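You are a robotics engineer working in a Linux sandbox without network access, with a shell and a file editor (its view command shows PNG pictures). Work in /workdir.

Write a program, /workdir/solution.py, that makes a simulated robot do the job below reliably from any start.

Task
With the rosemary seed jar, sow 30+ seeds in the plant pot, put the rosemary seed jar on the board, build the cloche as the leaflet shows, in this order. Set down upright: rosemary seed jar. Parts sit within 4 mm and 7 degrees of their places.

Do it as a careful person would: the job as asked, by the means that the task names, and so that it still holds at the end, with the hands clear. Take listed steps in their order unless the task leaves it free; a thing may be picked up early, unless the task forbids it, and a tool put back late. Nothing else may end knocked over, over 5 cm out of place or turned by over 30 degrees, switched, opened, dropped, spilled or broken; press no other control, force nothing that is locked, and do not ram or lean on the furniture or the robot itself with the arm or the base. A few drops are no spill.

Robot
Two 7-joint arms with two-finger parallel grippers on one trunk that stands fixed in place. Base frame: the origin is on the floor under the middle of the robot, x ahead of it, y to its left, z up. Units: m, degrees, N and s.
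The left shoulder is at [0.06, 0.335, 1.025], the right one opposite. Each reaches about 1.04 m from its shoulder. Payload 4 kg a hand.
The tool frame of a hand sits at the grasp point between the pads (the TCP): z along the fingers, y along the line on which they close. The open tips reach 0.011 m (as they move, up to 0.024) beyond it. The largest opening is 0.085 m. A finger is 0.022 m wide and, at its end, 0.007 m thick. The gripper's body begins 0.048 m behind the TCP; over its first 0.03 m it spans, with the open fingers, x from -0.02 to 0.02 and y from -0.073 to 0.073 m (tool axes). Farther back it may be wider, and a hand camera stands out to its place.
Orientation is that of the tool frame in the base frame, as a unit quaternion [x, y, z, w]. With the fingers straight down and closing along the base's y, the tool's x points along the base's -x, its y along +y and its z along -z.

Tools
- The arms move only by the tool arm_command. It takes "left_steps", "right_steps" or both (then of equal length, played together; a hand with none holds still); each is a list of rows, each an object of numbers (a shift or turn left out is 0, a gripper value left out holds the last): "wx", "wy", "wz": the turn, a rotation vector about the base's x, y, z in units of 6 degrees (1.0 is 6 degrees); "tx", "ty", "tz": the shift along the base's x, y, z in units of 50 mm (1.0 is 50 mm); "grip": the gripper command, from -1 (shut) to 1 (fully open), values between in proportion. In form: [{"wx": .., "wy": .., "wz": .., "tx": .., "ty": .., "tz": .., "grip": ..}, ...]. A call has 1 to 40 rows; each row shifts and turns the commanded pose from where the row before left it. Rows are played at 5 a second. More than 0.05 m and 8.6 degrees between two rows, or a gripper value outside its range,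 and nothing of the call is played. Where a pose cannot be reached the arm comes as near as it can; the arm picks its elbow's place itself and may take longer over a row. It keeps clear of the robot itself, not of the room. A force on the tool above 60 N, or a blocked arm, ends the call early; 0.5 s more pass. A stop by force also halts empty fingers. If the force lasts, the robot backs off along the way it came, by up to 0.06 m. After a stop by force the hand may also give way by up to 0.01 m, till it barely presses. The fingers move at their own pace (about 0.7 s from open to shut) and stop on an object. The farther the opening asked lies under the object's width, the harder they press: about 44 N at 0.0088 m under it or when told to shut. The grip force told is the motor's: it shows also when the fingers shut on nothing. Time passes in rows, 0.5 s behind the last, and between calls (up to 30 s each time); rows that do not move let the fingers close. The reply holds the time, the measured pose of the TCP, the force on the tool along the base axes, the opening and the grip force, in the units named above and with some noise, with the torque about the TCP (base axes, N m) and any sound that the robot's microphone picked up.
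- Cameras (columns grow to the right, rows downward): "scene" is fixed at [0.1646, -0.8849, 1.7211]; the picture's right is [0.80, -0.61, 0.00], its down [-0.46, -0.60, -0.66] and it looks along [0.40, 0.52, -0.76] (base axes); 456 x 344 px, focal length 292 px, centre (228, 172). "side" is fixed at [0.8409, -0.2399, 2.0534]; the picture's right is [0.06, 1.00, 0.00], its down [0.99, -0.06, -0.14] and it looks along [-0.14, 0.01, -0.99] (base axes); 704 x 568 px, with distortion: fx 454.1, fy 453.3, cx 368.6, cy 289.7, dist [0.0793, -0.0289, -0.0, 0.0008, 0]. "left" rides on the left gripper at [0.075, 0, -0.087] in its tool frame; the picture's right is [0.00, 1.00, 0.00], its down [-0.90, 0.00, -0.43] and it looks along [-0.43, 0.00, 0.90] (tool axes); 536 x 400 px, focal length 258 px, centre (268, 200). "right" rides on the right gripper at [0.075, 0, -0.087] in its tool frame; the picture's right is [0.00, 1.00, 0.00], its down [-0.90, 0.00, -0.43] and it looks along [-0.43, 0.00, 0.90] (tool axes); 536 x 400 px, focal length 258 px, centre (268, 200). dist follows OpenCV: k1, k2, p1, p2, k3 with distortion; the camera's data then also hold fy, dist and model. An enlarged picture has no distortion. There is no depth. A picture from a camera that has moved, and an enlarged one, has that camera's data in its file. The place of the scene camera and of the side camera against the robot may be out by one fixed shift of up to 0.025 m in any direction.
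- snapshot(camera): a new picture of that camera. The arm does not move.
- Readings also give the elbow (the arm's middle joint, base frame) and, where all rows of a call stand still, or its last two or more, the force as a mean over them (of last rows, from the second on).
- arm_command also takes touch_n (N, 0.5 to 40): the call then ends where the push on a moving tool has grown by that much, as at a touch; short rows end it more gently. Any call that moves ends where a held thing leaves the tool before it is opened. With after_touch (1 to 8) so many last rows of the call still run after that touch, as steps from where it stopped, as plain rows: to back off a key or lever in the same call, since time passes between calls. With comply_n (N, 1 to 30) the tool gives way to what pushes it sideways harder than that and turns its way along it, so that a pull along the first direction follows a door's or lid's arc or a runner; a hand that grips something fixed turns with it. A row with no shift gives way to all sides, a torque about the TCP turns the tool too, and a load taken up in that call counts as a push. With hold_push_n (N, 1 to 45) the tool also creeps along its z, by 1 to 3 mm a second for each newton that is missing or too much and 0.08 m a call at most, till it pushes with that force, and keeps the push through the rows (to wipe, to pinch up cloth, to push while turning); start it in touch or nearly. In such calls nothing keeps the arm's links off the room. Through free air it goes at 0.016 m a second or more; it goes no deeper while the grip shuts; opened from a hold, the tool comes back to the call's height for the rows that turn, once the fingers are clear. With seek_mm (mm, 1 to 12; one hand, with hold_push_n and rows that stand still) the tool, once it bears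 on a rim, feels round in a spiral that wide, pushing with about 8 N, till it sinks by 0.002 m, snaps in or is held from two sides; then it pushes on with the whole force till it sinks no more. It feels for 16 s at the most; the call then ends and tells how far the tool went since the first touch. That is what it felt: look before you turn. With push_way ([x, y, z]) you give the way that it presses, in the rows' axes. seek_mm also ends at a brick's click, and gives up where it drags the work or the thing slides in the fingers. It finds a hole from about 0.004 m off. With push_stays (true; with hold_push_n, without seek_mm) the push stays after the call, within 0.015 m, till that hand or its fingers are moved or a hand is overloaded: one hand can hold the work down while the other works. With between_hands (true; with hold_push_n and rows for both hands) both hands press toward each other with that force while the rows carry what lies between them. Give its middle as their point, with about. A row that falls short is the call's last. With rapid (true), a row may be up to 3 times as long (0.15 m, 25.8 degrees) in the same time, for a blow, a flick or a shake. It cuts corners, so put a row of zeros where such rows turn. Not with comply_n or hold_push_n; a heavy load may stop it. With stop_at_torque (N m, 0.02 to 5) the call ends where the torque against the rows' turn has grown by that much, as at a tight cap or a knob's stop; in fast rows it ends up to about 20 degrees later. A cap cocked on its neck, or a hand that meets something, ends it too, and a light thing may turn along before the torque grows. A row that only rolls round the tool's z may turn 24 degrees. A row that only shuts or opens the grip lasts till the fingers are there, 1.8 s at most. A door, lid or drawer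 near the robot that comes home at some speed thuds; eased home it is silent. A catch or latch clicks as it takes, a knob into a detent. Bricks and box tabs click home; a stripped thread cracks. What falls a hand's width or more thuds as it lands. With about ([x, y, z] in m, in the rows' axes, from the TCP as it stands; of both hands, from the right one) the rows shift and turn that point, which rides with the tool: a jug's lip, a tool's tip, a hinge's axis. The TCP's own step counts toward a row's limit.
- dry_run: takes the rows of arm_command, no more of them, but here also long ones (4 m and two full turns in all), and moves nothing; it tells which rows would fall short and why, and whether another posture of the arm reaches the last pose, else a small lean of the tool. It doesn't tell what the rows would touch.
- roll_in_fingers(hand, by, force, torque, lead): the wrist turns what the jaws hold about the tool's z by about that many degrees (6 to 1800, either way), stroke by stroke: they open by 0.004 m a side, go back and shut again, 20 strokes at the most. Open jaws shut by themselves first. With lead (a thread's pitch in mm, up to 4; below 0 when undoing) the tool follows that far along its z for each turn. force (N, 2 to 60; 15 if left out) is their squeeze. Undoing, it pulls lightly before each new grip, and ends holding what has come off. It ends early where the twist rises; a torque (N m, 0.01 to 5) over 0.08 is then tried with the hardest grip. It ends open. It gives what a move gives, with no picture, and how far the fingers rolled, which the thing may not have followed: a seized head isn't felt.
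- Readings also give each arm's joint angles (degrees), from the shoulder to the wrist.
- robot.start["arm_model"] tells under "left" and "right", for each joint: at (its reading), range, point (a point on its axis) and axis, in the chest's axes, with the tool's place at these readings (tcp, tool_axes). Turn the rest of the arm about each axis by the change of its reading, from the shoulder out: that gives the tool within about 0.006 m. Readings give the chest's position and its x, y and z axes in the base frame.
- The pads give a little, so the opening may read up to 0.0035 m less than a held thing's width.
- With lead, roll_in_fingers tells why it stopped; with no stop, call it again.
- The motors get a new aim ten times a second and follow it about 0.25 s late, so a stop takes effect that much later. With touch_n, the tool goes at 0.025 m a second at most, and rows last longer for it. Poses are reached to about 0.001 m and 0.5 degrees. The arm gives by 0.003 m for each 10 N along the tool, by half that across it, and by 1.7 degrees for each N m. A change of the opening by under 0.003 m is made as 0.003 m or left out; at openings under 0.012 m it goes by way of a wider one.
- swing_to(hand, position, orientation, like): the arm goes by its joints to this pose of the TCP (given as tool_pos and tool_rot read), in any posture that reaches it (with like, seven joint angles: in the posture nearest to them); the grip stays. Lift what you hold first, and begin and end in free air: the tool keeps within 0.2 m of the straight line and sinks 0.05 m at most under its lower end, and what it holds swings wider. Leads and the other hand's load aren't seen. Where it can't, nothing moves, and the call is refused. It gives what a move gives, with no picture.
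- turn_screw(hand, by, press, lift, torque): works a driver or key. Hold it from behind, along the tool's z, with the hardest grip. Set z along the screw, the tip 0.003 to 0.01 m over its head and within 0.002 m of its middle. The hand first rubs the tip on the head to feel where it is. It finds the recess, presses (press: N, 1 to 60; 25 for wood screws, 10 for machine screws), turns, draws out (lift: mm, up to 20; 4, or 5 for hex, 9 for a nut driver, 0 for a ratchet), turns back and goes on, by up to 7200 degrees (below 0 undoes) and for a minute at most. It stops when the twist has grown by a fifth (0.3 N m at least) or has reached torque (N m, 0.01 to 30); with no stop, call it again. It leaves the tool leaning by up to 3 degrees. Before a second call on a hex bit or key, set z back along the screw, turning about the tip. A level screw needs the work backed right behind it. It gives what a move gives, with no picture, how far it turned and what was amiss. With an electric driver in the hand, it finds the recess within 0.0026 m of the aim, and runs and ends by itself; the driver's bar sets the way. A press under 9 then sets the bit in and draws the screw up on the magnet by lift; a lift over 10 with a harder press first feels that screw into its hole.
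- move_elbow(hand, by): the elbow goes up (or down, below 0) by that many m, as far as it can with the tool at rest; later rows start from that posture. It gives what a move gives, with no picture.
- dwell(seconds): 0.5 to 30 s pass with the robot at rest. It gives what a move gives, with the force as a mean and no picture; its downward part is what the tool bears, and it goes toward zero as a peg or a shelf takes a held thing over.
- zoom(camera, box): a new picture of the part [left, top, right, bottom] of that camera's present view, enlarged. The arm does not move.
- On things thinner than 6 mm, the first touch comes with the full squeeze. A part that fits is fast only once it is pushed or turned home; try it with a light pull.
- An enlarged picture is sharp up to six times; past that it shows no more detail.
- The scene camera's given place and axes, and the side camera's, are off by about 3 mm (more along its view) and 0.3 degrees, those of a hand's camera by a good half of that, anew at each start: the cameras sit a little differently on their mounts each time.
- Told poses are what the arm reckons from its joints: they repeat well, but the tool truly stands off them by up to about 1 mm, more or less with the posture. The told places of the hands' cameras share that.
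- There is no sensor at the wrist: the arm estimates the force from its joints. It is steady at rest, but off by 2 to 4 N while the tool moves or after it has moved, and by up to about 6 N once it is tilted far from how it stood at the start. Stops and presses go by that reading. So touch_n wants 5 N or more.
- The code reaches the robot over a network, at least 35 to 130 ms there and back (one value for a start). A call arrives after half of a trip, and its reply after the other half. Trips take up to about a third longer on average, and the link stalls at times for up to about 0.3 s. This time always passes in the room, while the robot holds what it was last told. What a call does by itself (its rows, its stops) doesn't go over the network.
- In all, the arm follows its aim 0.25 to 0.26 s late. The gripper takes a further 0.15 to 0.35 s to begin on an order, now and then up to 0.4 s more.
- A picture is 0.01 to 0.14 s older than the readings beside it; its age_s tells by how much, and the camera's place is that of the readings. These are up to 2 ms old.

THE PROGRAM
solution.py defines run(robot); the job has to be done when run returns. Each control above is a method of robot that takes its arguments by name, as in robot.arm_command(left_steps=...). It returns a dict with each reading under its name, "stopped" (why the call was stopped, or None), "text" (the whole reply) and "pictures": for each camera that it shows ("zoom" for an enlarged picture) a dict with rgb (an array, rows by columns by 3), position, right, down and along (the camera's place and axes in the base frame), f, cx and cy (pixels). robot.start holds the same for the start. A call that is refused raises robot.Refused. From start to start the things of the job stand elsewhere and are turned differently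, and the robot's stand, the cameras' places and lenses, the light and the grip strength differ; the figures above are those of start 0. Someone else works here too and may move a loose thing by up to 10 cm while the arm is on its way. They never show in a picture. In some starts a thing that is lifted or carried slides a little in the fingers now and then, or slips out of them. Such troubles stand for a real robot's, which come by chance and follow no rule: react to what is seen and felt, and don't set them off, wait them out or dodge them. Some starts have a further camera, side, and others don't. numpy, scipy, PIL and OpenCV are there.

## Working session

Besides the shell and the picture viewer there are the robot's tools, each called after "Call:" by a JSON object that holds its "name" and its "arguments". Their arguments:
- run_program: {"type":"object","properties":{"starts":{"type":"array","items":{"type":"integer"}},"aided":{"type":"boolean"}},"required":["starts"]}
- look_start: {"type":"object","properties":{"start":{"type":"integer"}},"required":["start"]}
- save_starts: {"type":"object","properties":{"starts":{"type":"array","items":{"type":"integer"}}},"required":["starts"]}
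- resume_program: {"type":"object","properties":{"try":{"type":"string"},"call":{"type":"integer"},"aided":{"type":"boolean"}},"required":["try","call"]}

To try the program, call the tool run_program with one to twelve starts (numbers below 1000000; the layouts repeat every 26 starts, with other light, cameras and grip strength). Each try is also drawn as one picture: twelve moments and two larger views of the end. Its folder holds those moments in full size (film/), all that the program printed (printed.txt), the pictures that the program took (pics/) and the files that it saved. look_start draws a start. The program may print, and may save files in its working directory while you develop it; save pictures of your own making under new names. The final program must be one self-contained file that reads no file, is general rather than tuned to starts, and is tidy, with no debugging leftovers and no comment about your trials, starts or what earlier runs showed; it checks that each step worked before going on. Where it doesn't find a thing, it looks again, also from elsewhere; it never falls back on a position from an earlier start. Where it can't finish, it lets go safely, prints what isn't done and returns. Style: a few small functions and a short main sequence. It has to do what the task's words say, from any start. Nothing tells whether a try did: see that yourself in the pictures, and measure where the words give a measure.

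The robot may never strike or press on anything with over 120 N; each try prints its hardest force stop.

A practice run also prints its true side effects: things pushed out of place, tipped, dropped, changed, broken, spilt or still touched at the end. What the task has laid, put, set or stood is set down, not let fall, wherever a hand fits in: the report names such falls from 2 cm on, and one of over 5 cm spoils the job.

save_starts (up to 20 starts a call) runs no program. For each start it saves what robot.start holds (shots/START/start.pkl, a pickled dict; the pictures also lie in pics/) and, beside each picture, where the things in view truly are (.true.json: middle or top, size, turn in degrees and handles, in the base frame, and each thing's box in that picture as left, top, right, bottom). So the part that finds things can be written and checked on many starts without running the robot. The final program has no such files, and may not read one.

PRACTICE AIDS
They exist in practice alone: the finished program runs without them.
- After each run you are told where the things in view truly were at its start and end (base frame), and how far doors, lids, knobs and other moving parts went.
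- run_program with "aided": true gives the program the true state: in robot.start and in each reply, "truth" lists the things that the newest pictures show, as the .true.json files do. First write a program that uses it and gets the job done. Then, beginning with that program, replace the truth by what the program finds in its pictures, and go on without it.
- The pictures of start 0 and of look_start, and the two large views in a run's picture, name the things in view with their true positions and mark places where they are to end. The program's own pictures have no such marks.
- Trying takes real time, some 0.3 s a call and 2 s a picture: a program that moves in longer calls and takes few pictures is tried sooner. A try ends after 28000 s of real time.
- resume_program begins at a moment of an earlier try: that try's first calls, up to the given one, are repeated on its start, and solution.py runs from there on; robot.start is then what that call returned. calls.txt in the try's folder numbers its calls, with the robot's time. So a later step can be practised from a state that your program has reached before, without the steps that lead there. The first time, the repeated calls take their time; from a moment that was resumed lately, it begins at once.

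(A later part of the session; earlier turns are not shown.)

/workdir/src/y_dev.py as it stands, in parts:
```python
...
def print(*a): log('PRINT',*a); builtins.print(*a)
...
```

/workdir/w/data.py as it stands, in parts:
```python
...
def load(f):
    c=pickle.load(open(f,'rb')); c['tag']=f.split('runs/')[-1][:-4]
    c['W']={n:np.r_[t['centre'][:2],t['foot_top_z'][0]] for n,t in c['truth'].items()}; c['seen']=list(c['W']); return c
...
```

```bash
cd /workdir && cat src/d_paths.py src/y_dev.py
```

```text
# ---------------------------------------------------------------- the bench and the ways over it

class Bench:
    """The arms, and where the foot of each thing was last seen and how it was turned."""

    def __init__(self, robot):
        self.arms = [Arm(robot, 'left'), Arm(robot, 'right')]
        self.at, self.yaw, self.blind = {}, {}, []

    def other(self, arm):
        return self.arms[arm is self.arms[0]]

    def cylinders(self, *left_out):
        """What the arms keep clear of: the things, the robot's trunk and the leaflet's side of the table."""
        rows = [(*p[:2], radius, p[2] + top) for name, p in self.at.items() if name not in left_out
                for radius, top in SHAPES.get(name, [])]
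        rows += [(0, 0, 0.05, 2.0)] + [(0.06, y, 0.12, 0.89) for y in (-0.35, -0.12, 0.12, 0.35)]
        if 'holder' in self.at:
            along, across = heading(self.yaw['holder'] + 90), heading(self.yaw['holder'])
            rows += [(*(self.at['holder'] + u * along + v * across)[:2], 0.012, self.at['holder'][2] + HOLDER_TOP)
                     for u in np.linspace(-0.061, 0.061, 8) for v in (-0.01, 0.01)]
        if 'board' in self.at:
            x, y = self.at['board'][:2]
            rows += [(x + dx, y - dy, 0.05, 1.07) for dx in (-0.06, 0, 0.06) for dy in np.arange(0.356, 0.7, 0.1)]
        return np.array(rows)

    def height_over(self, name, start, end):
        """Lowest height of a thing's foot that clears all that stands between two places."""
        cylinders = self.cylinders(name)
        line = np.linspace(start[:2], end[:2], 40)
        gaps = np.linalg.norm(line[:, None] - cylinders[:, :2], axis=-1).min(0) - cylinders[:, 2]
        height = cylinders[gaps < SHAPES[name][0][0] + 0.02, 3].max(initial=BOARD) + (0.03 if name in RODS else 0.015)
        return max(height, JAR_ALOFT) if name == 'jar' else height

    def outward(self, name):
        """From the dish's middle toward a rod's socket."""
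        return heading(self.yaw['dish']) * (1 if name == 'thermometer' else -1)

    def seat(self, name):
        """Where a part's foot is to end."""
        base, height = SEATS[name]
        return self.at[base] + height * Z + (SOCKET_RADIUS * self.outward(name) if name in RODS else 0)

    def free_spots(self):
        """The places on the board with most room around them."""
        cylinders, yaw = self.cylinders('jar'), self.yaw['board']
        spots = np.array([self.at['board'] + u * heading(yaw) + v * heading(yaw + 90)
                          for u in np.arange(-0.24, 0.245, 0.015) for v in np.arange(-0.06, 0.065, 0.02)])
        room = (np.linalg.norm(spots[:, None, :2] - cylinders[:, :2], axis=-1) - cylinders[:, 2]).min(1)
        return spots[room > 0.75 * room.max()]


def tcp_for(name, foot, rot):
    return foot + GRIPS[name].height * Z - rot.apply(GRIPS[name].reach * Z)


def leaving(pos, rot, back):
    """From a pose back along the fingers, then up."""
    away = pos - back * rot.apply(Z)
    return [(pos, rot), (away, rot), (at_height(away, max(away[2] + 0.01, HIGH)), rot)]


def yaws_for(name, slot=0.0):
    """The fingers are in line with the flat stake's slot; a hand that lies low comes from the robot's side only."""
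    if name == 'stake':
        return [slot % 180 - 90]
    return range(-60, 61, 12) if GRIPS[name].roll else range(-96, 97, 12)


def fetch_leg(bench, name, lean):
    """From high up to a stand-off, on to the grasp, and up with the thing; not from where it was lost from sight."""
    grip, foot, paths = GRIPS[name], bench.at[name], []
    lifted = at_height(foot, bench.height_over(name, foot, bench.seat(name)))
    yaws = yaws_for(name, bench.yaw['holder'])
    failed = [yaw for place, yaw in bench.blind if apart(place, foot) < 0.01]
    for yaw in [yaw for yaw in yaws if all(abs(yaw - other) > 18 for other in failed)] or yaws:
        rot = attitude(yaw, lean, grip.roll)
        paths.append(leaving(tcp_for(name, foot, rot), rot, grip.standoff)[::-1] + [(tcp_for(name, lifted, rot), rot)])
    return Leg(paths, bench.cylinders(name), grip.opening)


def place_leg(bench, name, lean):
    """Across to above the seat, down, and away; the pot must not hide a rod's socket from the camera."""
    grip, paths = GRIPS[name], []
    seats = bench.free_spots() if name == 'jar' else [bench.seat(name)]
    yaws = yaws_for(name, bench.yaw['dish'])
    if name in RODS:
        yaws = [yaw for yaw in yaws if heading(yaw) @ bench.outward(name) < 0.1]
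    for yaw, seat in itertools.product(yaws, seats):
        rot, above = attitude(yaw, lean, grip.roll), at_height(seat, bench.height_over(name, bench.at[name], seat))
        paths.append([(tcp_for(name, above, rot), rot)] + leaving(tcp_for(name, seat, rot), rot, 0.07))
    return Leg(paths, bench.cylinders(name, *['pot'] * (name in RODS)), grip.opening)


def pour_leg(bench):
    """The jar's mouth stays over the pot's middle and sinks while the hand rolls, and back."""
    grip, paths = GRIPS['jar'], []
    mouth = attitude(0, grip.leans[0], 180).inv().apply((0.086 - grip.height) * Z)
    for yaw, way in itertools.product(yaws_for('jar'), (1, -1)):
        path = []
        for roll in np.linspace(0, 160, 11):
            rot = attitude(yaw, np.interp(roll, (0, 90, 160), (grip.leans[0], 76, 93)), 180 + way * roll)
            height = np.interp(roll, (0, 90, 125, 150), (JAR_ALOFT + 0.086 - MAT, 0.175, 0.147, 0.137))
            path.append((bench.at['pot'] + height * Z - rot.apply(mouth), rot))
        paths.append(path + path[-2::-1])
    return Leg(paths, bench.cylinders('jar', 'pot'), 0.04)


def plans_for(bench, name):
    """The legs that take a thing to its seat, for each lean of the hand."""
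    for lean in GRIPS[name].leans:
        pouring = [pour_leg(bench)] if name == 'jar' else []
        yield [fetch_leg(bench, name, lean), *pouring, place_leg(bench, name, lean)]


def pose_plan(bench, pos, rot):
    return [Leg([[(np.array(pos), rot)]], bench.cylinders(), 0.085)]


def rise(arm):
    if arm.pos[2] < HIGH - 0.02:
        arm.move(at_height(arm.pos, HIGH))


def park(bench, arm):
    """Out of the way at its own side, with its camera on the board."""
    spot = (0.32, 0.56 * arm.side, 1.25)
    if np.linalg.norm(arm.pos - spot) > 0.02:
        _, posture, path = best_way(arm, pose_plan(bench, spot, attitude(-50 * arm.side, 58, 180)), swing=True)
        arm.swing(*path[0], posture)


def begin(bench, plans):
    """Swings an arm to the start of the first easy plan, or else of the easiest; the other arm parks."""
    for arm in bench.arms:
        rise(arm)
    options = []
    for rank, legs in enumerate(plans):
        for arm in bench.arms:
            cost, posture, path = best_way(arm, legs, swing=True)
            options.append((cost + 3 * rank, posture, path, arm))
        cost, posture, path, arm = min(options, key=lambda option: option[0])
        if cost < 5:
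            break
    if cost > 200:
        raise Trouble('no arm has a clear way')
    park(bench, bench.other(arm))
    arm.swing(*path[0], posture)
    return arm, path


# ======================= development hooks
import pickle, time, builtins, traceback
NAMES={'rosemary seed jar':'jar','plant pot':'pot','cloche dish':'dish','plant stake':'stake','stem thermometer':'thermometer','clear dome':'dome','vent plug':'plug','stake holder':'holder','cloche leaflet':'leaflet','cloche board':'board'}
D=dict(n=0,T={},last={},t=0,pic=None,score=0,calls=0,bench=None,rel=None)
def log(*a):
    with open('log.txt','a') as f: builtins.print(f"{D['t']:5.0f} c{D['calls']}",*a,file=f)
def print(*a): log('PRINT',*a); builtins.print(*a)
def mm(v): return '['+' '.join('%.1f'%(1000*x) for x in v)+']'
class Spy:
    def __init__(s,r): s.r=r; s.start=r.start; s.Refused=r.Refused
    def __getattr__(s,k):
        def call(**a):
            D['calls']+=1
            try: r=getattr(s.r,k)(**a)
            except s.r.Refused as e: log('REFUSED',k,e); raise
            D['t']=r.get('t',D['t'])
            if k=='zoom':
                D['pic']=r['pictures']['zoom']; D['T']={NAMES[t['name']]:t for t in r.get('truth') or [] if t['name'] in NAMES and 'centre' in t}
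                held=[a.load.name for a in D['bench'].arms if a.load] if D['bench'] else []
                for t in r.get('truth') or []:
                    if 'centre' not in t: continue
                    n=NAMES.get(t['name'],t['name']); o=D['last'].get(n)
                    if n not in held and o and np.linalg.norm(np.subtract(t['centre'],o['centre']))>0.0025: log('MOVED',n,mm(np.subtract(t['centre'],o['centre'])),'yaw',t['yaw']-o['yaw'],'tilt',t['tilt'])
                    D['last'][n]=None if n in held else t
            elif r['stopped'] or 'out of reach' in r['text'] or any(w in r['text'] for w in ('sound','heard','thud','click')):
                h='left' if 'left_steps' in a or a.get('hand')=='left' else 'right'
                extra=[l[:90] for l in r['text'].split('\n') if not l.startswith(('head pan','t:','left_','right_','chest','left joints','right joints','truth','stopped'))]
                log('stop:',str(r['stopped'])[:60],'F',r[h+'_wrist_force'],'w',r[h+'_width'],extra)
            return r
        return call
_fit=fit
def fit(view,look,pose,reach,gain=0.0):
    p=_fit(view,look._replace(least=np.array([[-9.0]])),pose,reach,gain); s=match(view,look,p[None])[0]
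    D['fit']=(p,s@look.weights,s,pose); return p if (s[:look.least.shape[1]]>=look.least).all(1).any() else None
def truth_for(name,pose):
    T=D['T']; ax=turns(pose).apply(Z); base=name.replace('held ','').replace(' under glass','')
    if name.endswith('socket') and 'dish' in T:
        d=T['dish']; return pose[:3]-np.r_[d['centre'][:2],d['foot_top_z'][0]+SOCKET_TOP]-SOCKET_RADIUS*heading(d['yaw'])*(1 if name[0]=='t' else -1),d
    if name=='sockets': base='dish'
    if name=='board' and 'board' not in T: base='dish'
    if base not in T: return None,None
    t=T[base]; h=(t['foot_top_z'][1]-t['foot_top_z'][0])/2
    return np.r_[(pose[:3]+h*ax-t['centre'])[:2],pose[2]-t['foot_top_z'][name=='board' and base=='board']],t
_measure=Camera.measure
def measure(self,name,foot,reach,yaw=0.0,axis=Z,squash=0.0,gain=0.0):
    D['fit']=None; r=_measure(self,name,foot,reach,yaw,axis,squash,gain); arm=self.arm
    if D['fit'] is None: log('  see',name,'out of view'); return r
    p,s,o,guess=D['fit']; e,t=truth_for(name,p); D['n']+=1; tag='%03d_%s'%(D['n'],name.replace(' ','-'))
    held=bool(arm.load and arm.load.name==name.replace('held ',''))
    cv2.imwrite(tag+'.png',D['pic']['rgb'][:,:,::-1])
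    pickle.dump(dict({k:v for k,v in D['pic'].items() if k!='rgb'},name=name,eye=self.eye,guess=guess,reach=reach,pose=p,score=s,outline=o[0],shares=o,truth=D['T'],err=e,held=held,tcp=arm.pos,quat=arm.rot.as_quat(),ok=r is not None,ctx=D.get('ctx'),load=arm.load and arm.load.name),open(tag+'.pkl','wb'))
    x=''
    if e is not None:
        x='err '+mm(e)
        if not LOOKS[name].round and 'pot' not in name: x+=' dyaw %.1f'%((p[5]-t['yaw']+90)%180-90)
        if name=='pot' and p[6]: x+=' squash %.3f'%p[6]
        if name=='thermometer': x+=' tilt %.1f/%s'%(np.hypot(*p[3:5]),t['tilt'])
        if held: x+=' tilt %.1f/%s'%(np.hypot(*p[3:5]),t['tilt'])
    log('  see' if r is not None else '  NOT',tag,' '.join('%.2f'%x for x in o[:2]),'d',mm(p[:3]-guess[:3]),x,'w %.1f'%(1000*arm.read('width')) if held else '')
    return r
Camera.measure=measure
_whole=Camera.whole
def whole(self):
    v=_whole(self); D['n']+=1; tag='%03d_whole'%D['n']; cv2.imwrite(tag+'.png',v.rgb[:,:,::-1].astype(np.uint8))
    pickle.dump(dict(name='whole',eye=v.eye,f=v.f,cx=v.centre[0]+0.5,cy=v.centre[1]+0.5,right=v.axes[0],down=v.axes[1],along=v.axes[2],truth=D['T']),open(tag+'.pkl','wb')); return v
Camera.whole=whole
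def traced(f,show=None):
    def g(*a,**k):
        old=D.get('ctx'); D['ctx']=f.__name__
        try: r=f(*a,**k)
        finally: D['ctx']=old
        if show: log(f.__name__,show(r,*a))
        return r
    return g
def desc(r):
    e=r.as_euler('ZYZ',degrees=True); return f'y{e[0]:.0f} l{180-e[1]:.0f}'
_best=best_way
def best_way(arm,legs,swing):
    r=_best(arm,legs,swing); D.setdefault('costs',[]).append(arm.hand[0]+'%.0f'%r[0]); return r
begin=traced(begin,lambda r,*a:(r[0].hand,desc(r[1][0][1]),D.pop('costs')))
bring_over=traced(bring_over,lambda r,b,arm,*a:(desc(arm.rot),D.pop('costs')))
lower=traced(lower,lambda r,arm,h,*a:(r,'foot %.4f aim %.4f'%(arm.foot[2],h),arm.read('wrist_force').tolist()))
count_seeds=traced(count_seeds,lambda r,*a:'%.0f'%r)
sits=traced(sits,lambda r,b,arm,n:(n,bool(r)))
search,close_in,inspect=traced(search),traced(close_in),traced(inspect)
watch=traced(watch)
_Bench=Bench
def Bench(robot):
    D['bench']=_Bench(robot); return D['bench']
_run=run
def run(robot):
    try: _run(Spy(robot))
    except Exception: print('EXC',traceback.format_exc()[-900:])
    L=D['last']
    if L.get('dish'):
        d=L['dish']; c=np.array(d['centre'])
        for n,u in(('pot',0),('stake',-1),('thermometer',1),('dome',0),('plug',0)):
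            if L.get(n): log('END',n,mm((L[n]['centre']-c-u*SOCKET_RADIUS*heading(d['yaw']))[:2]),'z %.0f'%(1000*(L[n]['foot_top_z'][0]-d['foot_top_z'][0]-SEATS[n][1]-DISH_FLOOR*(n=='plug'))),'tilt',L[n]['tilt'])
```

```bash
cd /workdir && cat src/e_steps.py
```

```text
# ---------------------------------------------------------------- finding the things

LOOKOUTS = [(0.45, 0.0), (0.60, 0.0), (0.36, 0.0), (0.50, 0.22), (0.50, -0.22)]
FIRST_HEIGHTS = {'thermometer': BOARD + HOLDER_FLOOR, 'jar': MAT, 'pot': MAT}

# How far from its guess a thing is looked for: level, in height (from near only) and in yaw.
REACHES = {'board': (0.1, 0, 10), 'holder': (0.016, 0.004, 8), 'dish': (0.012, 0, 0), 'thermometer': (0.016, 0, 0),
           'stake': (0.008, 0, 4)}


def locate(bench, arm, name, guess=None, look=None, leeway=1.0):
    """Looks for a thing near a guess, or near where it was last seen, and notes where it is.

    The thermometer may lean, and then its top counts. A pot that has been held may still be a little oval.
    """
    guess = bench.at[name] if guess is None else guess
    level, up, yaw = leeway * np.array(REACHES.get(name, (0.012, 0.005, 0)))
    near = np.linalg.norm(guess - arm.camera.eye) < 0.36
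    tilt, squash = 7 * (name == 'thermometer'), 0.03 * (name == 'pot' and name in bench.yaw)
    pose = arm.camera.measure(look or name, guess, ways(level, up * near, yaw, tilt, ROD_LENGTH, squash),
                              bench.yaw.get(name, 0), squash=squash)
    if pose is None:
        return False
    bench.at[name] = pose[:3] + ROD_LENGTH * at_height(turns(pose).apply(Z), 0)
    if yaw:
        bench.yaw[name] = pose[5]
    if name == 'holder':
        bench.at['stake'] = pose[:3] - ROD_OFFSET * heading(pose[5] + 90) + HOLDER_FLOOR * Z
        bench.at['thermometer'][2] = bench.at['stake'][2]
    return True


def search(bench, arm, view, name):
    """Tries the likeliest places of a wide picture in enlarged ones."""
    height = bench.at[name][2] if name in bench.at else FIRST_HEIGHTS.get(name, BOARD)
    grid = np.array([(x, y, height, 0, 0, 0, 0) for x in np.arange(0.42, 1.12, 0.004)
                     for y in np.arange(-0.55, 0.65, 0.004)])
    scores = np.concatenate([match(view, LOOKS[name], part, 2) for part in np.array_split(grid, 10)]) @ LOOKS[name].weights
    for _ in range(4):
        best = grid[np.argmax(scores), :3]
        if locate(bench, arm, name, best):
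            return True
        scores[np.linalg.norm(grid[:, :3] - best, axis=1) < 0.03] = -np.inf
    return False


def find_dish(bench, arm, view):
    """Its sockets tell how it is turned; once they may be hidden, they are asked only if it has moved."""
    before = bench.at.get('dish')
    if not search(bench, arm, view, 'dish'):
        return False
    if 'dish' in bench.yaw and apart(before, bench.at['dish']) < 0.008:
        bench.at['dish'] = before
        return True
    pose = arm.camera.measure('sockets', bench.at['dish'], ways(0.004, 0, 180))
    if pose is not None:
        bench.yaw['dish'] = pose[5]
    return pose is not None


def find(bench, arm, view, name):
    """The dish leads to the board, and the thermometer to the holder with the stake."""
    if name == 'dish':
        return find_dish(bench, arm, view)
    if name == 'board':
        if 'dish' not in bench.yaw:
            return False
        bench.yaw.setdefault('board', bench.yaw['dish'])
        return locate(bench, arm, 'board', bench.at['dish'])
    if name == 'stake':
        if 'board' not in bench.yaw or not search(bench, arm, view, 'thermometer'):
            return False
        across = heading(bench.yaw.setdefault('holder', bench.yaw['board']) + 90)
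        return locate(bench, arm, 'holder', bench.at['thermometer'] - ROD_OFFSET * across - HOLDER_FLOOR * Z)
    return search(bench, arm, view, name)


def lookouts(bench, places=LOOKOUTS):
    """Brings an arm to one place above the table after another."""
    for x, y in places:
        yield begin(bench, [pose_plan(bench, (x, y, 1.28), attitude(0, 36, 180))])[0]


def survey(bench, names, optional=()):
    """Finds things, from as many lookouts as it takes."""
    missing = [*optional, *names]
    for arm in lookouts(bench):
        view = arm.camera.whole()
        missing = [name for name in missing if not find(bench, arm, view, name)]
        if not missing:
            break
    if set(missing) & set(names):
        raise Trouble('not found standing: ' + ', '.join(missing))


def count_seeds(bench, arm):
    """The number of seeds that show on the soil, by the area of their colour."""
    if not locate(bench, arm, 'pot'):
        return 0
    view, _ = arm.camera.close_up(LOOKS['pot'], np.r_[bench.at['pot'], 0, 0, 0, 0][None])
    pitch = 0.0003
    grid = np.array(list(itertools.product(np.arange(-0.04, 0.04, pitch), repeat=2)))
    soil = bench.at['pot'] + np.insert(grid[np.linalg.norm(grid, axis=1) < 0.038], 2, 0.078, axis=1)
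    redness, grey = (view.sample(layer, view.local(soil)) for layer in ('redness', 'grey'))
    return (redness - np.median(redness) > 10 + 0.3 * np.median(grey)).sum() * pitch ** 2 / SEED_AREA


# ---------------------------------------------------------------- taking and carrying

PLAY = {'jar': ways(0.007, 0.010, tilt=10, pivot=0.06), 'pot': ways(0.007, 0.008, tilt=8, pivot=0.082),
        'stake': ways(0.001, 0, tilt=7, pivot=0.114), 'thermometer': ways(0.001, 0.008, tilt=10, pivot=0.114),
        'dome': ways(0.005, 0.008, tilt=7, pivot=0.18), 'plug': ways(0.006, 0.007)}


def inspect(arm):
    """Measures how the held thing lies in the fingers."""
    name = arm.load.name
    for leeway in (1, 2) if arm.read('width') > GRIPS[name].empty else ():
        pose = arm.camera.measure('held ' + name, arm.foot, leeway * PLAY[name], bearing(arm.rot.apply(Y)),
                                  arm.rot.apply(arm.load.axis), squash=0.07 * (name == 'pot'), gain=0.15 * (name in RODS))
        if pose is not None:
            return arm.hold(name, pose[:3], turns(pose).apply(Z))
    raise Setback(f'the {name} has slipped')


def carry(arm, poses, **speed):
    """Moves with a load; where the robot stops for a slip, goes on only if the load is still there."""
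    for pose in poses:
        for _ in range(4):
            stopped = arm.follow([pose], **speed)
            if not stopped:
                break
            arm.wait(0.7)
            inspect(arm)
        if stopped:
            raise Setback(stopped)


def close_in(bench, arm, name, path):
    """Goes to the grasp in short moves, and looks before each that the thing is still there."""
    grip, rot = GRIPS[name], path[0][1]
    landmark = 'holder' if name == 'stake' else name
    arm.grip(grip.opening)
    if grip.roll and not locate(bench, arm, landmark):
        raise Setback(f'the {name} is not where it was')
    for share in (1, 0.65, 0.3, 0):
        stopped = arm.move(tcp_for(name, bench.at[name], rot) - share * grip.standoff * rot.apply(Z), rot,
                           step=0.03 if share == 1 else 0.012)
        if stopped or not locate(bench, arm, landmark, leeway=1 if share == 1 else 0.3):
            arm.shift((share - 1) * grip.standoff * rot.apply(Z), step=0.012)
            bench.blind.append((bench.at[name], bearing(rot.apply(Z))))
            raise Setback(stopped or f'the {name} is not where it was')
    arm.move(tcp_for(name, bench.at[name], rot), step=0.004)


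def fetch(bench, name):
    """Takes a thing and lifts it a little; gives the arm and the lean of its hand."""
    arm, path = begin(bench, plans_for(bench, name))
    close_in(bench, arm, name, path)
    arm.grip(GRIPS[name].squeeze)
    arm.wait(0.8)
    arm.hold(name, bench.at[name], Z)
    arm.taken_as = path[0][1]
    carry(arm, [(arm.aim[0] + (0.04 if name in RODS else 0.018) * Z, arm.aim[1])], step=0.008)
    inspect(arm)
    bench.at[name] = at_height(arm.foot, bench.at[name][2])
    return arm, np.degrees(np.arccos(-path[0][1].apply(Z)[2]))


def pose_for(arm, foot, rot=None, axis=Z):
    """The pose of the TCP, turned as little as can be from rot, that has the load's foot and axis as given."""
    rot = arm.aim[1] if rot is None else rot
    rot = Rot.align_vectors([axis], [rot.apply(arm.load.axis)])[0] * rot
    return foot - rot.apply(arm.load.foot), rot


def cross_over(bench, arm, foot, rot, axis=Z):
    """Carries the load upright to a place, high enough for all that stands between."""
    height = max(foot[2], arm.foot[2], bench.height_over(arm.load.name, arm.foot, foot))
    carry(arm, [pose_for(arm, at_height(arm.foot, height))], step=0.015, turn=3)
    carry(arm, [pose_for(arm, at_height(foot, height), rot, axis), pose_for(arm, foot, rot, axis)], step=0.018, turn=3)
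    inspect(arm)


def bring_over(bench, arm, lean, aside=0.0, axis=Z):
    """Carries the load to above its seat; gives the seat."""
    name = arm.load.name
    _, _, path = best_way(arm, [place_leg(bench, name, lean)], swing=False)
    above, seat = (pos - tcp_for(name, 0 * Z, rot) for pos, rot in path[:2])
    cross_over(bench, arm, above + aside, path[0][1], axis)
    return seat


def line_up(arm, foot, axis=Z):
    """Sets the load's foot and axis, and takes up what the arm falls short."""
    carry(arm, [pose_for(arm, foot, axis=axis)], step=0.008, turn=2)
    for _ in range(3):
        if apart(arm.pos, arm.aim[0]) > 0.004:
            raise Setback('the arm falls short')
        if apart(arm.foot, foot) > 0.0003:
            arm.shift(foot - arm.foot)


def lower(arm, height, step=0.002, touch=6):
    """Straight down till the load's foot is at that height; tells whether it met something before."""
    return bool(arm.shift((height - arm.foot[2]) * Z, step=step, touch_n=touch))


def release(bench, arm):
    name, foot = arm.load.name, arm.foot
    arm.grip(GRIPS[name].opening)
    arm.load, bench.at[name], bench.yaw[name] = None, foot, bearing(arm.rot.apply(Y))
    away = arm.rot.apply(-Z) if GRIPS[name].roll else Z
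    arm.shift((0.08 if GRIPS[name].roll else 0.04) * away, step=0.012)


def insert(arm, hole, mouth, yaw, axis=Z):
    """Sights a hole and lowers the held rod into it; where it misses, the touch tells its tip's height."""
    name = arm.load.name
    for _ in range(5):
        inspect(arm)
        seen = arm.camera.measure(hole, mouth, ways(0.005, 0, 3 * (name == 'stake')), yaw)
        if seen is None:
            raise Setback(f'the {hole} is not where it was')
        line_up(arm, seen[:3] + 0.02 * Z, axis)
        if not lower(arm, mouth[2] - 0.015) or arm.foot[2] < mouth[2] - 0.008:
            return
        arm.hold(name, at_height(arm.foot, mouth[2]), arm.rot.apply(arm.load.axis))
        arm.shift(0.022 * Z, step=0.004)
    raise Setback(f'the {name} does not go into the {hole}')


def put_back(bench, arm, home):
    """The load may have slid unseen, so it goes back high and comes down by touch."""
    name = arm.load.name
    height = max(arm.foot[2], bench.height_over(name, arm.foot, home)) + 0.02
    way = [pose_for(arm, at_height(arm.foot, height)), pose_for(arm, at_height(home, height), arm.taken_as),
           pose_for(arm, home + 0.047 * Z, arm.taken_as)]
    for pose in way:
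        for _ in range(3):
            if not arm.follow([pose], step=0.015, turn=3):
                break
    if name in RODS:
        with suppress(Setback):
            insert(arm, name + ' hole', home + (HOLDER_TOP - HOLDER_FLOOR) * Z, bench.yaw['holder'])
    lower(arm, home[2] - 0.003, step=0.003)


def let_go(bench):
    """Puts what a hand may still hold back where it was taken, and lifts the hands."""
    for arm in bench.arms:
        if arm.load:
            name = arm.load.name
            home = bench.at[name]
            if arm.read('width') > GRIPS[name].empty:
                put_back(bench, arm, home)
            release(bench, arm)
            bench.at[name] = home
        rise(arm)


# ---------------------------------------------------------------- the steps

def pour(bench, arm, lean):
    """Empties the jar over the pot's middle, after a last look at the pot with the jar on its side."""
    _, _, path = best_way(arm, [pour_leg(bench), place_leg(bench, 'jar', lean)], swing=False)
    cross_over(bench, arm, at_height(bench.at['pot'], JAR_ALOFT), path[0][1])
    carry(arm, path[1:6])
    planned = bench.at['pot']
    if not locate(bench, arm, 'pot'):
        carry(arm, path[4::-1])
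        raise Setback('the pot is not where it was')
    path = [(pos + bench.at['pot'] - planned, rot) for pos, rot in path]
    carry(arm, path[6:9])
    carry(arm, path[9:12], turn=3)
    arm.wait(1.0)
    carry(arm, path[12:], turn=8)
    inspect(arm)


def watch(bench, arm, name):
    """Asks the parked hand's camera whether a thing that the load hides has been moved."""
    before, watcher = bench.at[name], bench.other(arm)
    seen = locate(bench, watcher, name) or search(bench, watcher, watcher.camera.whole(), name)
    if seen and apart(bench.at[name], before) > 0.01:
        raise Setback(f'the {name} was moved')
    bench.at[name] = before


def settle(arm, height, step=0.002):
    """Sets the load down, and sees that it stands upright and as low as its seat."""
    lower(arm, height - 0.005, step)
    inspect(arm)
    if arm.foot[2] > height + 0.005 or arm.rot.apply(arm.load.axis)[2] < np.cos(np.radians(5)):
        raise Setback(f'the {arm.load.name} caught on something')


def set_jar(bench, arm, lean):
    pour(bench, arm, lean)
    spot = bring_over(bench, arm, lean)
    line_up(arm, spot + 0.012 * Z)
    inspect(arm)
    line_up(arm, spot + 0.008 * Z)
    settle(arm, spot[2])
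    release(bench, arm)


def set_pot(bench, arm, lean):
    seat = bring_over(bench, arm, lean)
    line_up(arm, seat + 0.018 * Z)
    watch(bench, arm, 'dish')
    inspect(arm)
    line_up(arm, seat + 0.014 * Z)
    settle(arm, seat[2], step=0.0015)
    release(bench, arm)


def set_rod(bench, arm, lean):
    """The rod passes the pot's rim a little to the outside.

    The top-heavy thermometer is let go with its tip at the socket's outer wall, where it can lean least.
    """
    name = arm.load.name
    out = bench.outward(name)
    tilt = 0.04 * out * (name == 'thermometer')
    mouth = bring_over(bench, arm, lean, 0.004 * out, Z + tilt) + (SOCKET_TOP - DISH_FLOOR) * Z
    line_up(arm, mouth + 0.022 * Z + 0.003 * out, Z + tilt)
    insert(arm, name + ' socket', mouth, bench.yaw['dish'], Z + tilt)
    if name == 'thermometer':
        line_up(arm, arm.foot + 0.0015 * out, Z - 0.013 * out)
    release(bench, arm)


def set_dome(bench, arm, lean):
    """The dome passes the rods' tops midway between them, as they may lean, and is centred below them."""
    out = bench.outward('thermometer')
    aside = out * (0.0025 + out @ ((bench.at['stake'] + bench.at['thermometer']) / 2 - bench.at['dish']))
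    bring_over(bench, arm, lean)
    for _ in range(3):
        if not locate(bench, arm, 'dish', look='dish under glass'):
            raise Setback('the dish is not where it was')
        seat = bench.seat('dome')
        line_up(arm, seat + aside + 0.128 * Z)
        if not lower(arm, seat[2] + 0.03, step=0.005):
            line_up(arm, seat + 0.024 * Z)
            lower(arm, seat[2] - 0.006, step=0.003)
            if arm.foot[2] < seat[2] + 0.004:
                return release(bench, arm)
        arm.shift((seat[2] + 0.13 - arm.foot[2]) * Z, step=0.01)
        inspect(arm)
    raise Setback('the dome does not go down')


def press(arm, top):
    """Pushes down on a place with the shut fingertips."""
    arm.grip(0)
    arm.move(top + 0.014 * Z - arm.aim[1].apply(FINGERTIP), step=0.012)
    arm.shift(-0.034 * Z, step=0.002, touch_n=38)
    arm.shift(0.06 * Z, step=0.012)
    arm.grip(0.085)


def set_plug(bench, arm, lean):
    """The plug is started in its hole from the grip, and then pushed home."""
    bring_over(bench, arm, lean)
    for _ in range(3):
        if not locate(bench, arm, 'dome', look='held dome'):
            raise Setback('the dome is not where it was')
        seat = bench.seat('plug')
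        line_up(arm, seat + 0.016 * Z)
        lower(arm, seat[2] - 0.006, touch=14)
        inspect(arm)
        if arm.foot[2] < seat[2] + 0.009:
            release(bench, arm)
            return press(arm, seat + 0.025 * Z)
        arm.shift(0.025 * Z, step=0.004)
        inspect(arm)
    raise Setback('the plug does not go in')


SETTERS = {'jar': set_jar, 'pot': set_pot, 'stake': set_rod, 'thermometer': set_rod, 'dome': set_dome, 'plug': set_plug}


def sits(bench, arm, name):
    """Whether the thing is seen standing in its place."""
    seat = at_height(bench.at[name], bench.at['board'][2]) if name == 'jar' else bench.seat(name)
    if not locate(bench, arm, name, seat):
        return False
    return apart(bench.at[name], seat) < (0.014 if name in RODS else 0.006) and abs(bench.at[name][2] - seat[2]) < 0.004


def put(bench, name):
    """Takes a thing to its place; after a setback, looks around and starts over."""
    for _ in range(4):
        try:
            arm, lean = fetch(bench, name)
            SETTERS[name](bench, arm, lean)
            if sits(bench, arm, name) or any(sits(bench, arm, name) for arm in lookouts(bench, LOOKOUTS[:2])):
                return
            print(f'The {name} does not sit in its place.')
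        except Setback as setback:
            print(f'Setback: {setback}.')
            let_go(bench)
        survey(bench, [name], optional=['pot' if name == 'jar' else SEATS[name][0]])
    raise Trouble(f'the {name} could not be put in its place')


def sow(bench):
    for _ in range(2):
        put(bench, 'jar')
        if any(count_seeds(bench, arm) >= SEEDS_WANTED for arm in lookouts(bench, LOOKOUTS[1::-1])):
            return
    raise Trouble('too few seeds show in the pot')


def run(robot):
    bench = Bench(robot)
    to_do = list(GRIPS)
    try:
        survey(bench, ['dish', 'board', 'stake', 'dome', 'plug', 'jar', 'pot'])
        while to_do:
            if to_do[0] == 'jar':
                sow(bench)
            else:
                put(bench, to_do[0])
            to_do.pop(0)
        print('Done: the seeds are sown, the jar is on the board and the cloche is built.')
    except (Trouble, robot.Refused) as trouble:
        print(f'Stopped: {trouble}. Not done: {", ".join(to_do)}.')
    let_go(bench)
```

```bash
cd /workdir && cat w/ed.py w/t19.py w/x2.py w/sum.sh; python w/t19.py 'runs/02[456]*' 2>&1 | tail -40; ls runs | tail -5
```

```text
def sub(f,a,b,n=1):
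    s=open(f).read(); assert s.count(a)>=1,(f,a); open(f,'w').write(s.replace(a,b) if n==0 else s.replace(a,b,n))
def between(f,a,b,new):
    s=open(f).read(); i=s.index(a); j=s.index(b,i) if b else len(s); open(f,'w').write(s[:i]+new+s[j:])
A,B,C,Dd,E,Yd=['/workdir/src/'+x for x in 'a_base.py b_arm.py c_eyes.py d_paths.py e_steps.py y_dev.py'.split()]
exec(open('/workdir/w/eye.py').read())
import os
for d in sorted(glob.glob('/workdir/runs/'+sys.argv[1])):
    r=os.path.basename(d); A=recs('*',r,False); k=[i for i,c in enumerate(A) if c['name']=='thermometer socket']
    if not k: continue
    out=[]; dish=[c['truth']['dish'] for c in A if 'dish' in c['truth']][-1]; o=heading(dish['yaw']); tn=heading(dish['yaw']+90); seat=np.r_[dish['centre'][:2],0]+SOCKET_RADIUS*o
    pot=[c['truth']['pot'] for c in A if 'pot' in c['truth']][-1]
    for c in A[k[-1]+1:]:
        t=c['truth'].get('thermometer')
        if t:
            e=1000*(np.array(t['centre'])-seat); s='(%.1f %.1f t%d)'%(e@o,e@tn,t['tilt'])
            if not out or out[-1]!=s: out.append(s)
    s=[c for c in A[k[-1]+1:] if c['name']=='thermometer'][:1]
    held=A[k[-1]-1]; sock=A[k[-1]]
    aim=1000*(sock['err']-held['err']) if sock['err'] is not None and held['err'] is not None else np.zeros(3)
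    e=Rot.from_quat(sock['quat']).as_euler('ZYZ',degrees=True)
    print(r[:3],r[9:],'pot %.1f'%(1000*(np.array(pot['centre'])-dish['centre'])@o),'aim(%.1f %.1f)'%(aim@o,aim@tn),'rel yaw %.0f l%.0f'%((e[0]-dish['yaw']+180)%360-180,180-e[1]),' '.join(out))

def run(robot):
    robot=Spy(robot); bench=Bench(robot)
    survey(bench,['dish','board','stake','dome','plug','jar','pot'])
    try:
        put(bench,'pot'); put(bench,'thermometer')
    except Exception: print('EXC',traceback.format_exc()[-500:])
    for a in bench.arms:
        if a.pos[2]<1.1: a.wait(20); locate(bench,a,'thermometer')
for d in /workdir/runs/$1_start*; do echo "== ${d##*_} seeds $(grep count_seeds $d/log.txt | awk '{print $4}' | tr '\n' ' ') $(grep END $d/log.txt | sed 's/.*END //; s/tilt /t/; s/thermometer/th/; s/z -\?0 //; s/\.0//g' | tr '\n' ';' | cut -c1-230)"; done
026_start53
026_start56
026_start57
026_start63
026_start64
```

```bash
cd /workdir && python w/t19.py '02[12456]*' 2>&1 | tail -60; cat start0/pics/000_scene.json | head -c 1500; ls shots | head -3; python - <<'E'
import json,glob
f=sorted(glob.glob('/workdir/shots/*/pics/*scene.true.json')+glob.glob('/workdir/shots/*/*scene.true.json'))[:1]
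print(f)
for x in f: print(json.dumps(json.load(open(x)))[:2500])
E
```

```text
021 39 pot -1.0 aim(0.7 1.7) rel yaw 58 l22 (2.6 0.9 t4) (2.6 1.9 t4)
021 41 pot 1.0 aim(0.9 1.0) rel yaw 74 l23 (2.5 1.0 t4) (2.5 2.0 t4)
021 42 pot -0.9 aim(0.8 1.4) rel yaw 64 l22 (2.6 0.2 t4) (2.5 1.2 t4)
021 43 pot 0.0 aim(0.8 0.6) rel yaw 75 l23 (2.5 0.1 t3) (3.5 0.1 t3)
021 44 pot -2.0 aim(0.3 1.0) rel yaw 62 l22 (2.5 -1.0 t3) (-2.5 0.0 t3) (-2.5 0.0 t4)
021 45 pot -2.0 aim(1.1 2.3) rel yaw 63 l23 (2.5 1.1 t4)
021 46 pot 0.1 aim(0.1 2.3) rel yaw 82 l23 (2.8 1.7 t4) (2.7 0.7 t4) (2.8 1.7 t4)
021 48 pot -2.0 aim(0.8 2.3) rel yaw 72 l25 (2.5 -0.1 t4) (2.6 1.9 t4)
021 49 pot -1.0 aim(-0.0 0.5) rel yaw 71 l38 (3.5 0.1 t5) (2.5 2.1 t4)
022 38 pot 1.0 aim(0.6 -2.0) rel yaw -58 l22 (3.5 -1.9 t4)
022 40 pot -1.0 aim(0.9 0.9) rel yaw 77 l23 (2.5 0.1 t4) (2.6 -0.9 t3) (1.6 -0.9 t3) (2.6 -0.9 t3)
022 46 pot 1.1 aim(0.5 1.4) rel yaw 71 l22 (2.7 0.7 t4) (2.8 1.7 t3) (2.8 1.7 t4)
022 47 pot 1.0 aim(-1.5 2.7) rel yaw -59 l22 (-224.2 9.3 t90)
022 49 pot -1.0 aim(0.1 -4.1) rel yaw 34 l32 (-248.8 75.7 t106)
022 50 pot 0.0 aim(1.0 -0.6) rel yaw 58 l38 (2.5 1.0 t4)
022 51 pot -0.8 aim(0.6 -1.9) rel yaw -77 l23 (1.9 1.7 t4)
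022 52 pot -1.0 aim(1.7 3.8) rel yaw 72 l36 (1.5 2.1 t5) (2.5 2.1 t5)
022 53 pot 1.0 aim(0.3 3.4) rel yaw 70 l37 (2.5 3.0 t5)
022 54 pot -0.9 aim(-0.3 -1.0) rel yaw -91 l18 (1.6 -1.2 t3) (2.6 -1.3 t3)
022 55 pot 1.0 aim(2.0 3.5) rel yaw 66 l21 (-0.5 2.0 t4) (0.5 2.0 t4)
024 44 pot -1.0 aim(-0.2 -0.8) rel yaw 94 l39 (2.5 0.0 t4) (3.5 0.0 t4)
024 47 pot 0.9 aim(0.5 -0.8) rel yaw -91 l38 (1.7 -1.9 t4)
024 49 pot -1.0 aim(0.2 0.2) rel yaw 96 l38 (-0.5 2.0 t3) (0.5 3.0 t3)
024 56 pot 1.0 aim(-0.2 2.7) rel yaw 94 l38 (2.5 2.0 t5) (2.5 3.0 t5)
024 57 pot 0.0 aim(-0.1 -1.2) rel yaw 93 l42 (2.6 -2.9 t5)
024 58 pot -1.0 aim(-0.5 1.3) rel yaw 93 l39 (2.5 0.0 t4)
024 59 pot 0.0 aim(0.4 1.3) rel yaw 94 l24 (3.5 0.9 t4) (3.5 0.9 t5)
024 60 pot -1.0 aim(-0.2 -2.4) rel yaw 95 l39 (2.6 -0.9 t3)
024 61 pot -1.0 aim(-0.1 1.6) rel yaw 94 l40 (-1.5 1.0 t3) (-0.5 2.0 t3)
024 62 pot -0.0 aim(0.2 -0.2) rel yaw 93 l39 (3.5 0.0 t4) (2.5 2.0 t4)
024 64 pot 1.0 aim(-0.0 -3.1) rel yaw -94 l23 (3.5 -1.9 t5) (2.5 -1.9 t5) (3.5 -1.9 t5)
025 49 pot -1.0 aim(-1.0 2.0) rel yaw 96 l38 (0.5 2.0 t3) (1.5 2.0 t3)
025 57 pot 0.0 aim(0.3 -1.3) rel yaw 94 l39 (3.6 -2.9 t5) (2.6 -2.9 t5) (3.6 -2.9 t5)
025 63 pot 2.0 aim(-0.1 -1.9) rel yaw 94 l24 (3.5 -1.1 t5)
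025 65 pot -2.0 aim(-1.0 -2.5) rel yaw 91 l39 (2.5 -2.1 t4) (2.5 -1.1 t4)
025 66 pot 0.0 aim(-0.5 1.4) rel yaw 96 l38 (1.5 2.1 t3)
025 67 pot -2.0 aim(0.1 2.2) rel yaw 96 l24 (2.5 1.0 t4) (2.5 2.0 t5)
026 38 pot 0.0 aim(0.2 -0.6) rel yaw -97 l24 (-0.4 -4.0 t5)
026 53 pot -0.0 aim(0.1 1.5) rel yaw 95 l38 (1.5 2.0 t4)
026 56 pot -1.0 aim(0.2 0.9) rel yaw 93 l38 (3.5 1.0 t4)
026 57 pot -1.0 aim(0.8 0.1) rel yaw 95 l39 (3.5 0.1 t5)
026 63 pot -0.0 aim(0.0 1.1) rel yaw 96 l24 (1.6 3.0 t5)
026 64 pot 1.0 aim(0.9 -1.0) rel yaw -98 l23 (1.6 -4.0 t4)
{"position": [0.1646, -0.8849, 1.7211], "right": [0.7956, -0.6059, 0.0], "down": [-0.4575, -0.6007, -0.6557], "along": [0.3973, 0.5216, -0.755], "f": 292.2, "cx": 228.0, "cy": 172.0, "age_s": 0.043}0
1
10
['/workdir/shots/0/pics/000_scene.true.json']
{"time_s": 0.0, "things": [{"name": "rosemary seed jar", "centre": [0.697, 0.279, 0.843], "size": [0.04, 0.04, 0.086], "yaw": -76.0, "tilt": 0, "foot_top_z": [0.8, 0.886], "box": [170, 93, 179, 109]}, {"name": "plant pot", "centre": [0.924, -0.106, 0.846], "size": [0.101, 0.101, 0.085], "yaw": 79.0, "tilt": 0, "foot_top_z": [0.803, 0.888], "box": [247, 109, 269, 134]}, {"name": "board", "top": [0.656, -0.09, 0.808], "size": [0.55, 0.19], "yaw": -92.0}, {"name": "cloche dish", "centre": [0.656, -0.09, 0.826], "size": [0.168, 0.168, 0.037], "yaw": -92.0, "tilt": 0, "foot_top_z": [0.808, 0.845], "box": [190, 134, 228, 164]}, {"name": "plant stake", "centre": [0.618, 0.144, 0.869], "size": [0.003, 0.018, 0.115], "yaw": -92.0, "tilt": 2, "foot_top_z": [0.812, 0.927], "box": [170, 106, 175, 123]}, {"name": "stem thermometer", "centre": [0.711, 0.146, 0.869], "size": [0.014, 0.014, 0.115], "yaw": -92.0, "tilt": 4, "foot_top_z": [0.811, 0.927], "box": [187, 98, 191, 115]}, {"name": "clear dome",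 "centre": [0.65, -0.285, 0.901], "size": [0.152, 0.152, 0.186], "yaw": -92.0, "tilt": 0, "foot_top_z": [0.808, 0.994], "box": [216, 141, 256, 192]}, {"name": "vent plug", "centre": [0.711, 0.058, 0.82], "size": [0.038, 0.038, 0.025], "yaw": -92.0, "tilt": 0, "foot_top_z": [0.808, 0.833], "box": [197, 122, 205, 130]}, {"name": "stake holder", "centre": [0.663, 0.145, 0.823], "size": [0.04, 0.14, 0.03], "yaw": -92.0, "tilt": 0, "foot_top_z": [0.808, 0.838], "box": [171, 111, 197, 131]}, {"name": "cloche board", "centre": [0.656, -0.09, 0.804], "size": [0.56, 0.2, 0.008], "yaw": -92.0, "tilt": 0, "foot_top_z": [0.8, 0.808], "box": [161, 111, 267, 204]}]}
```

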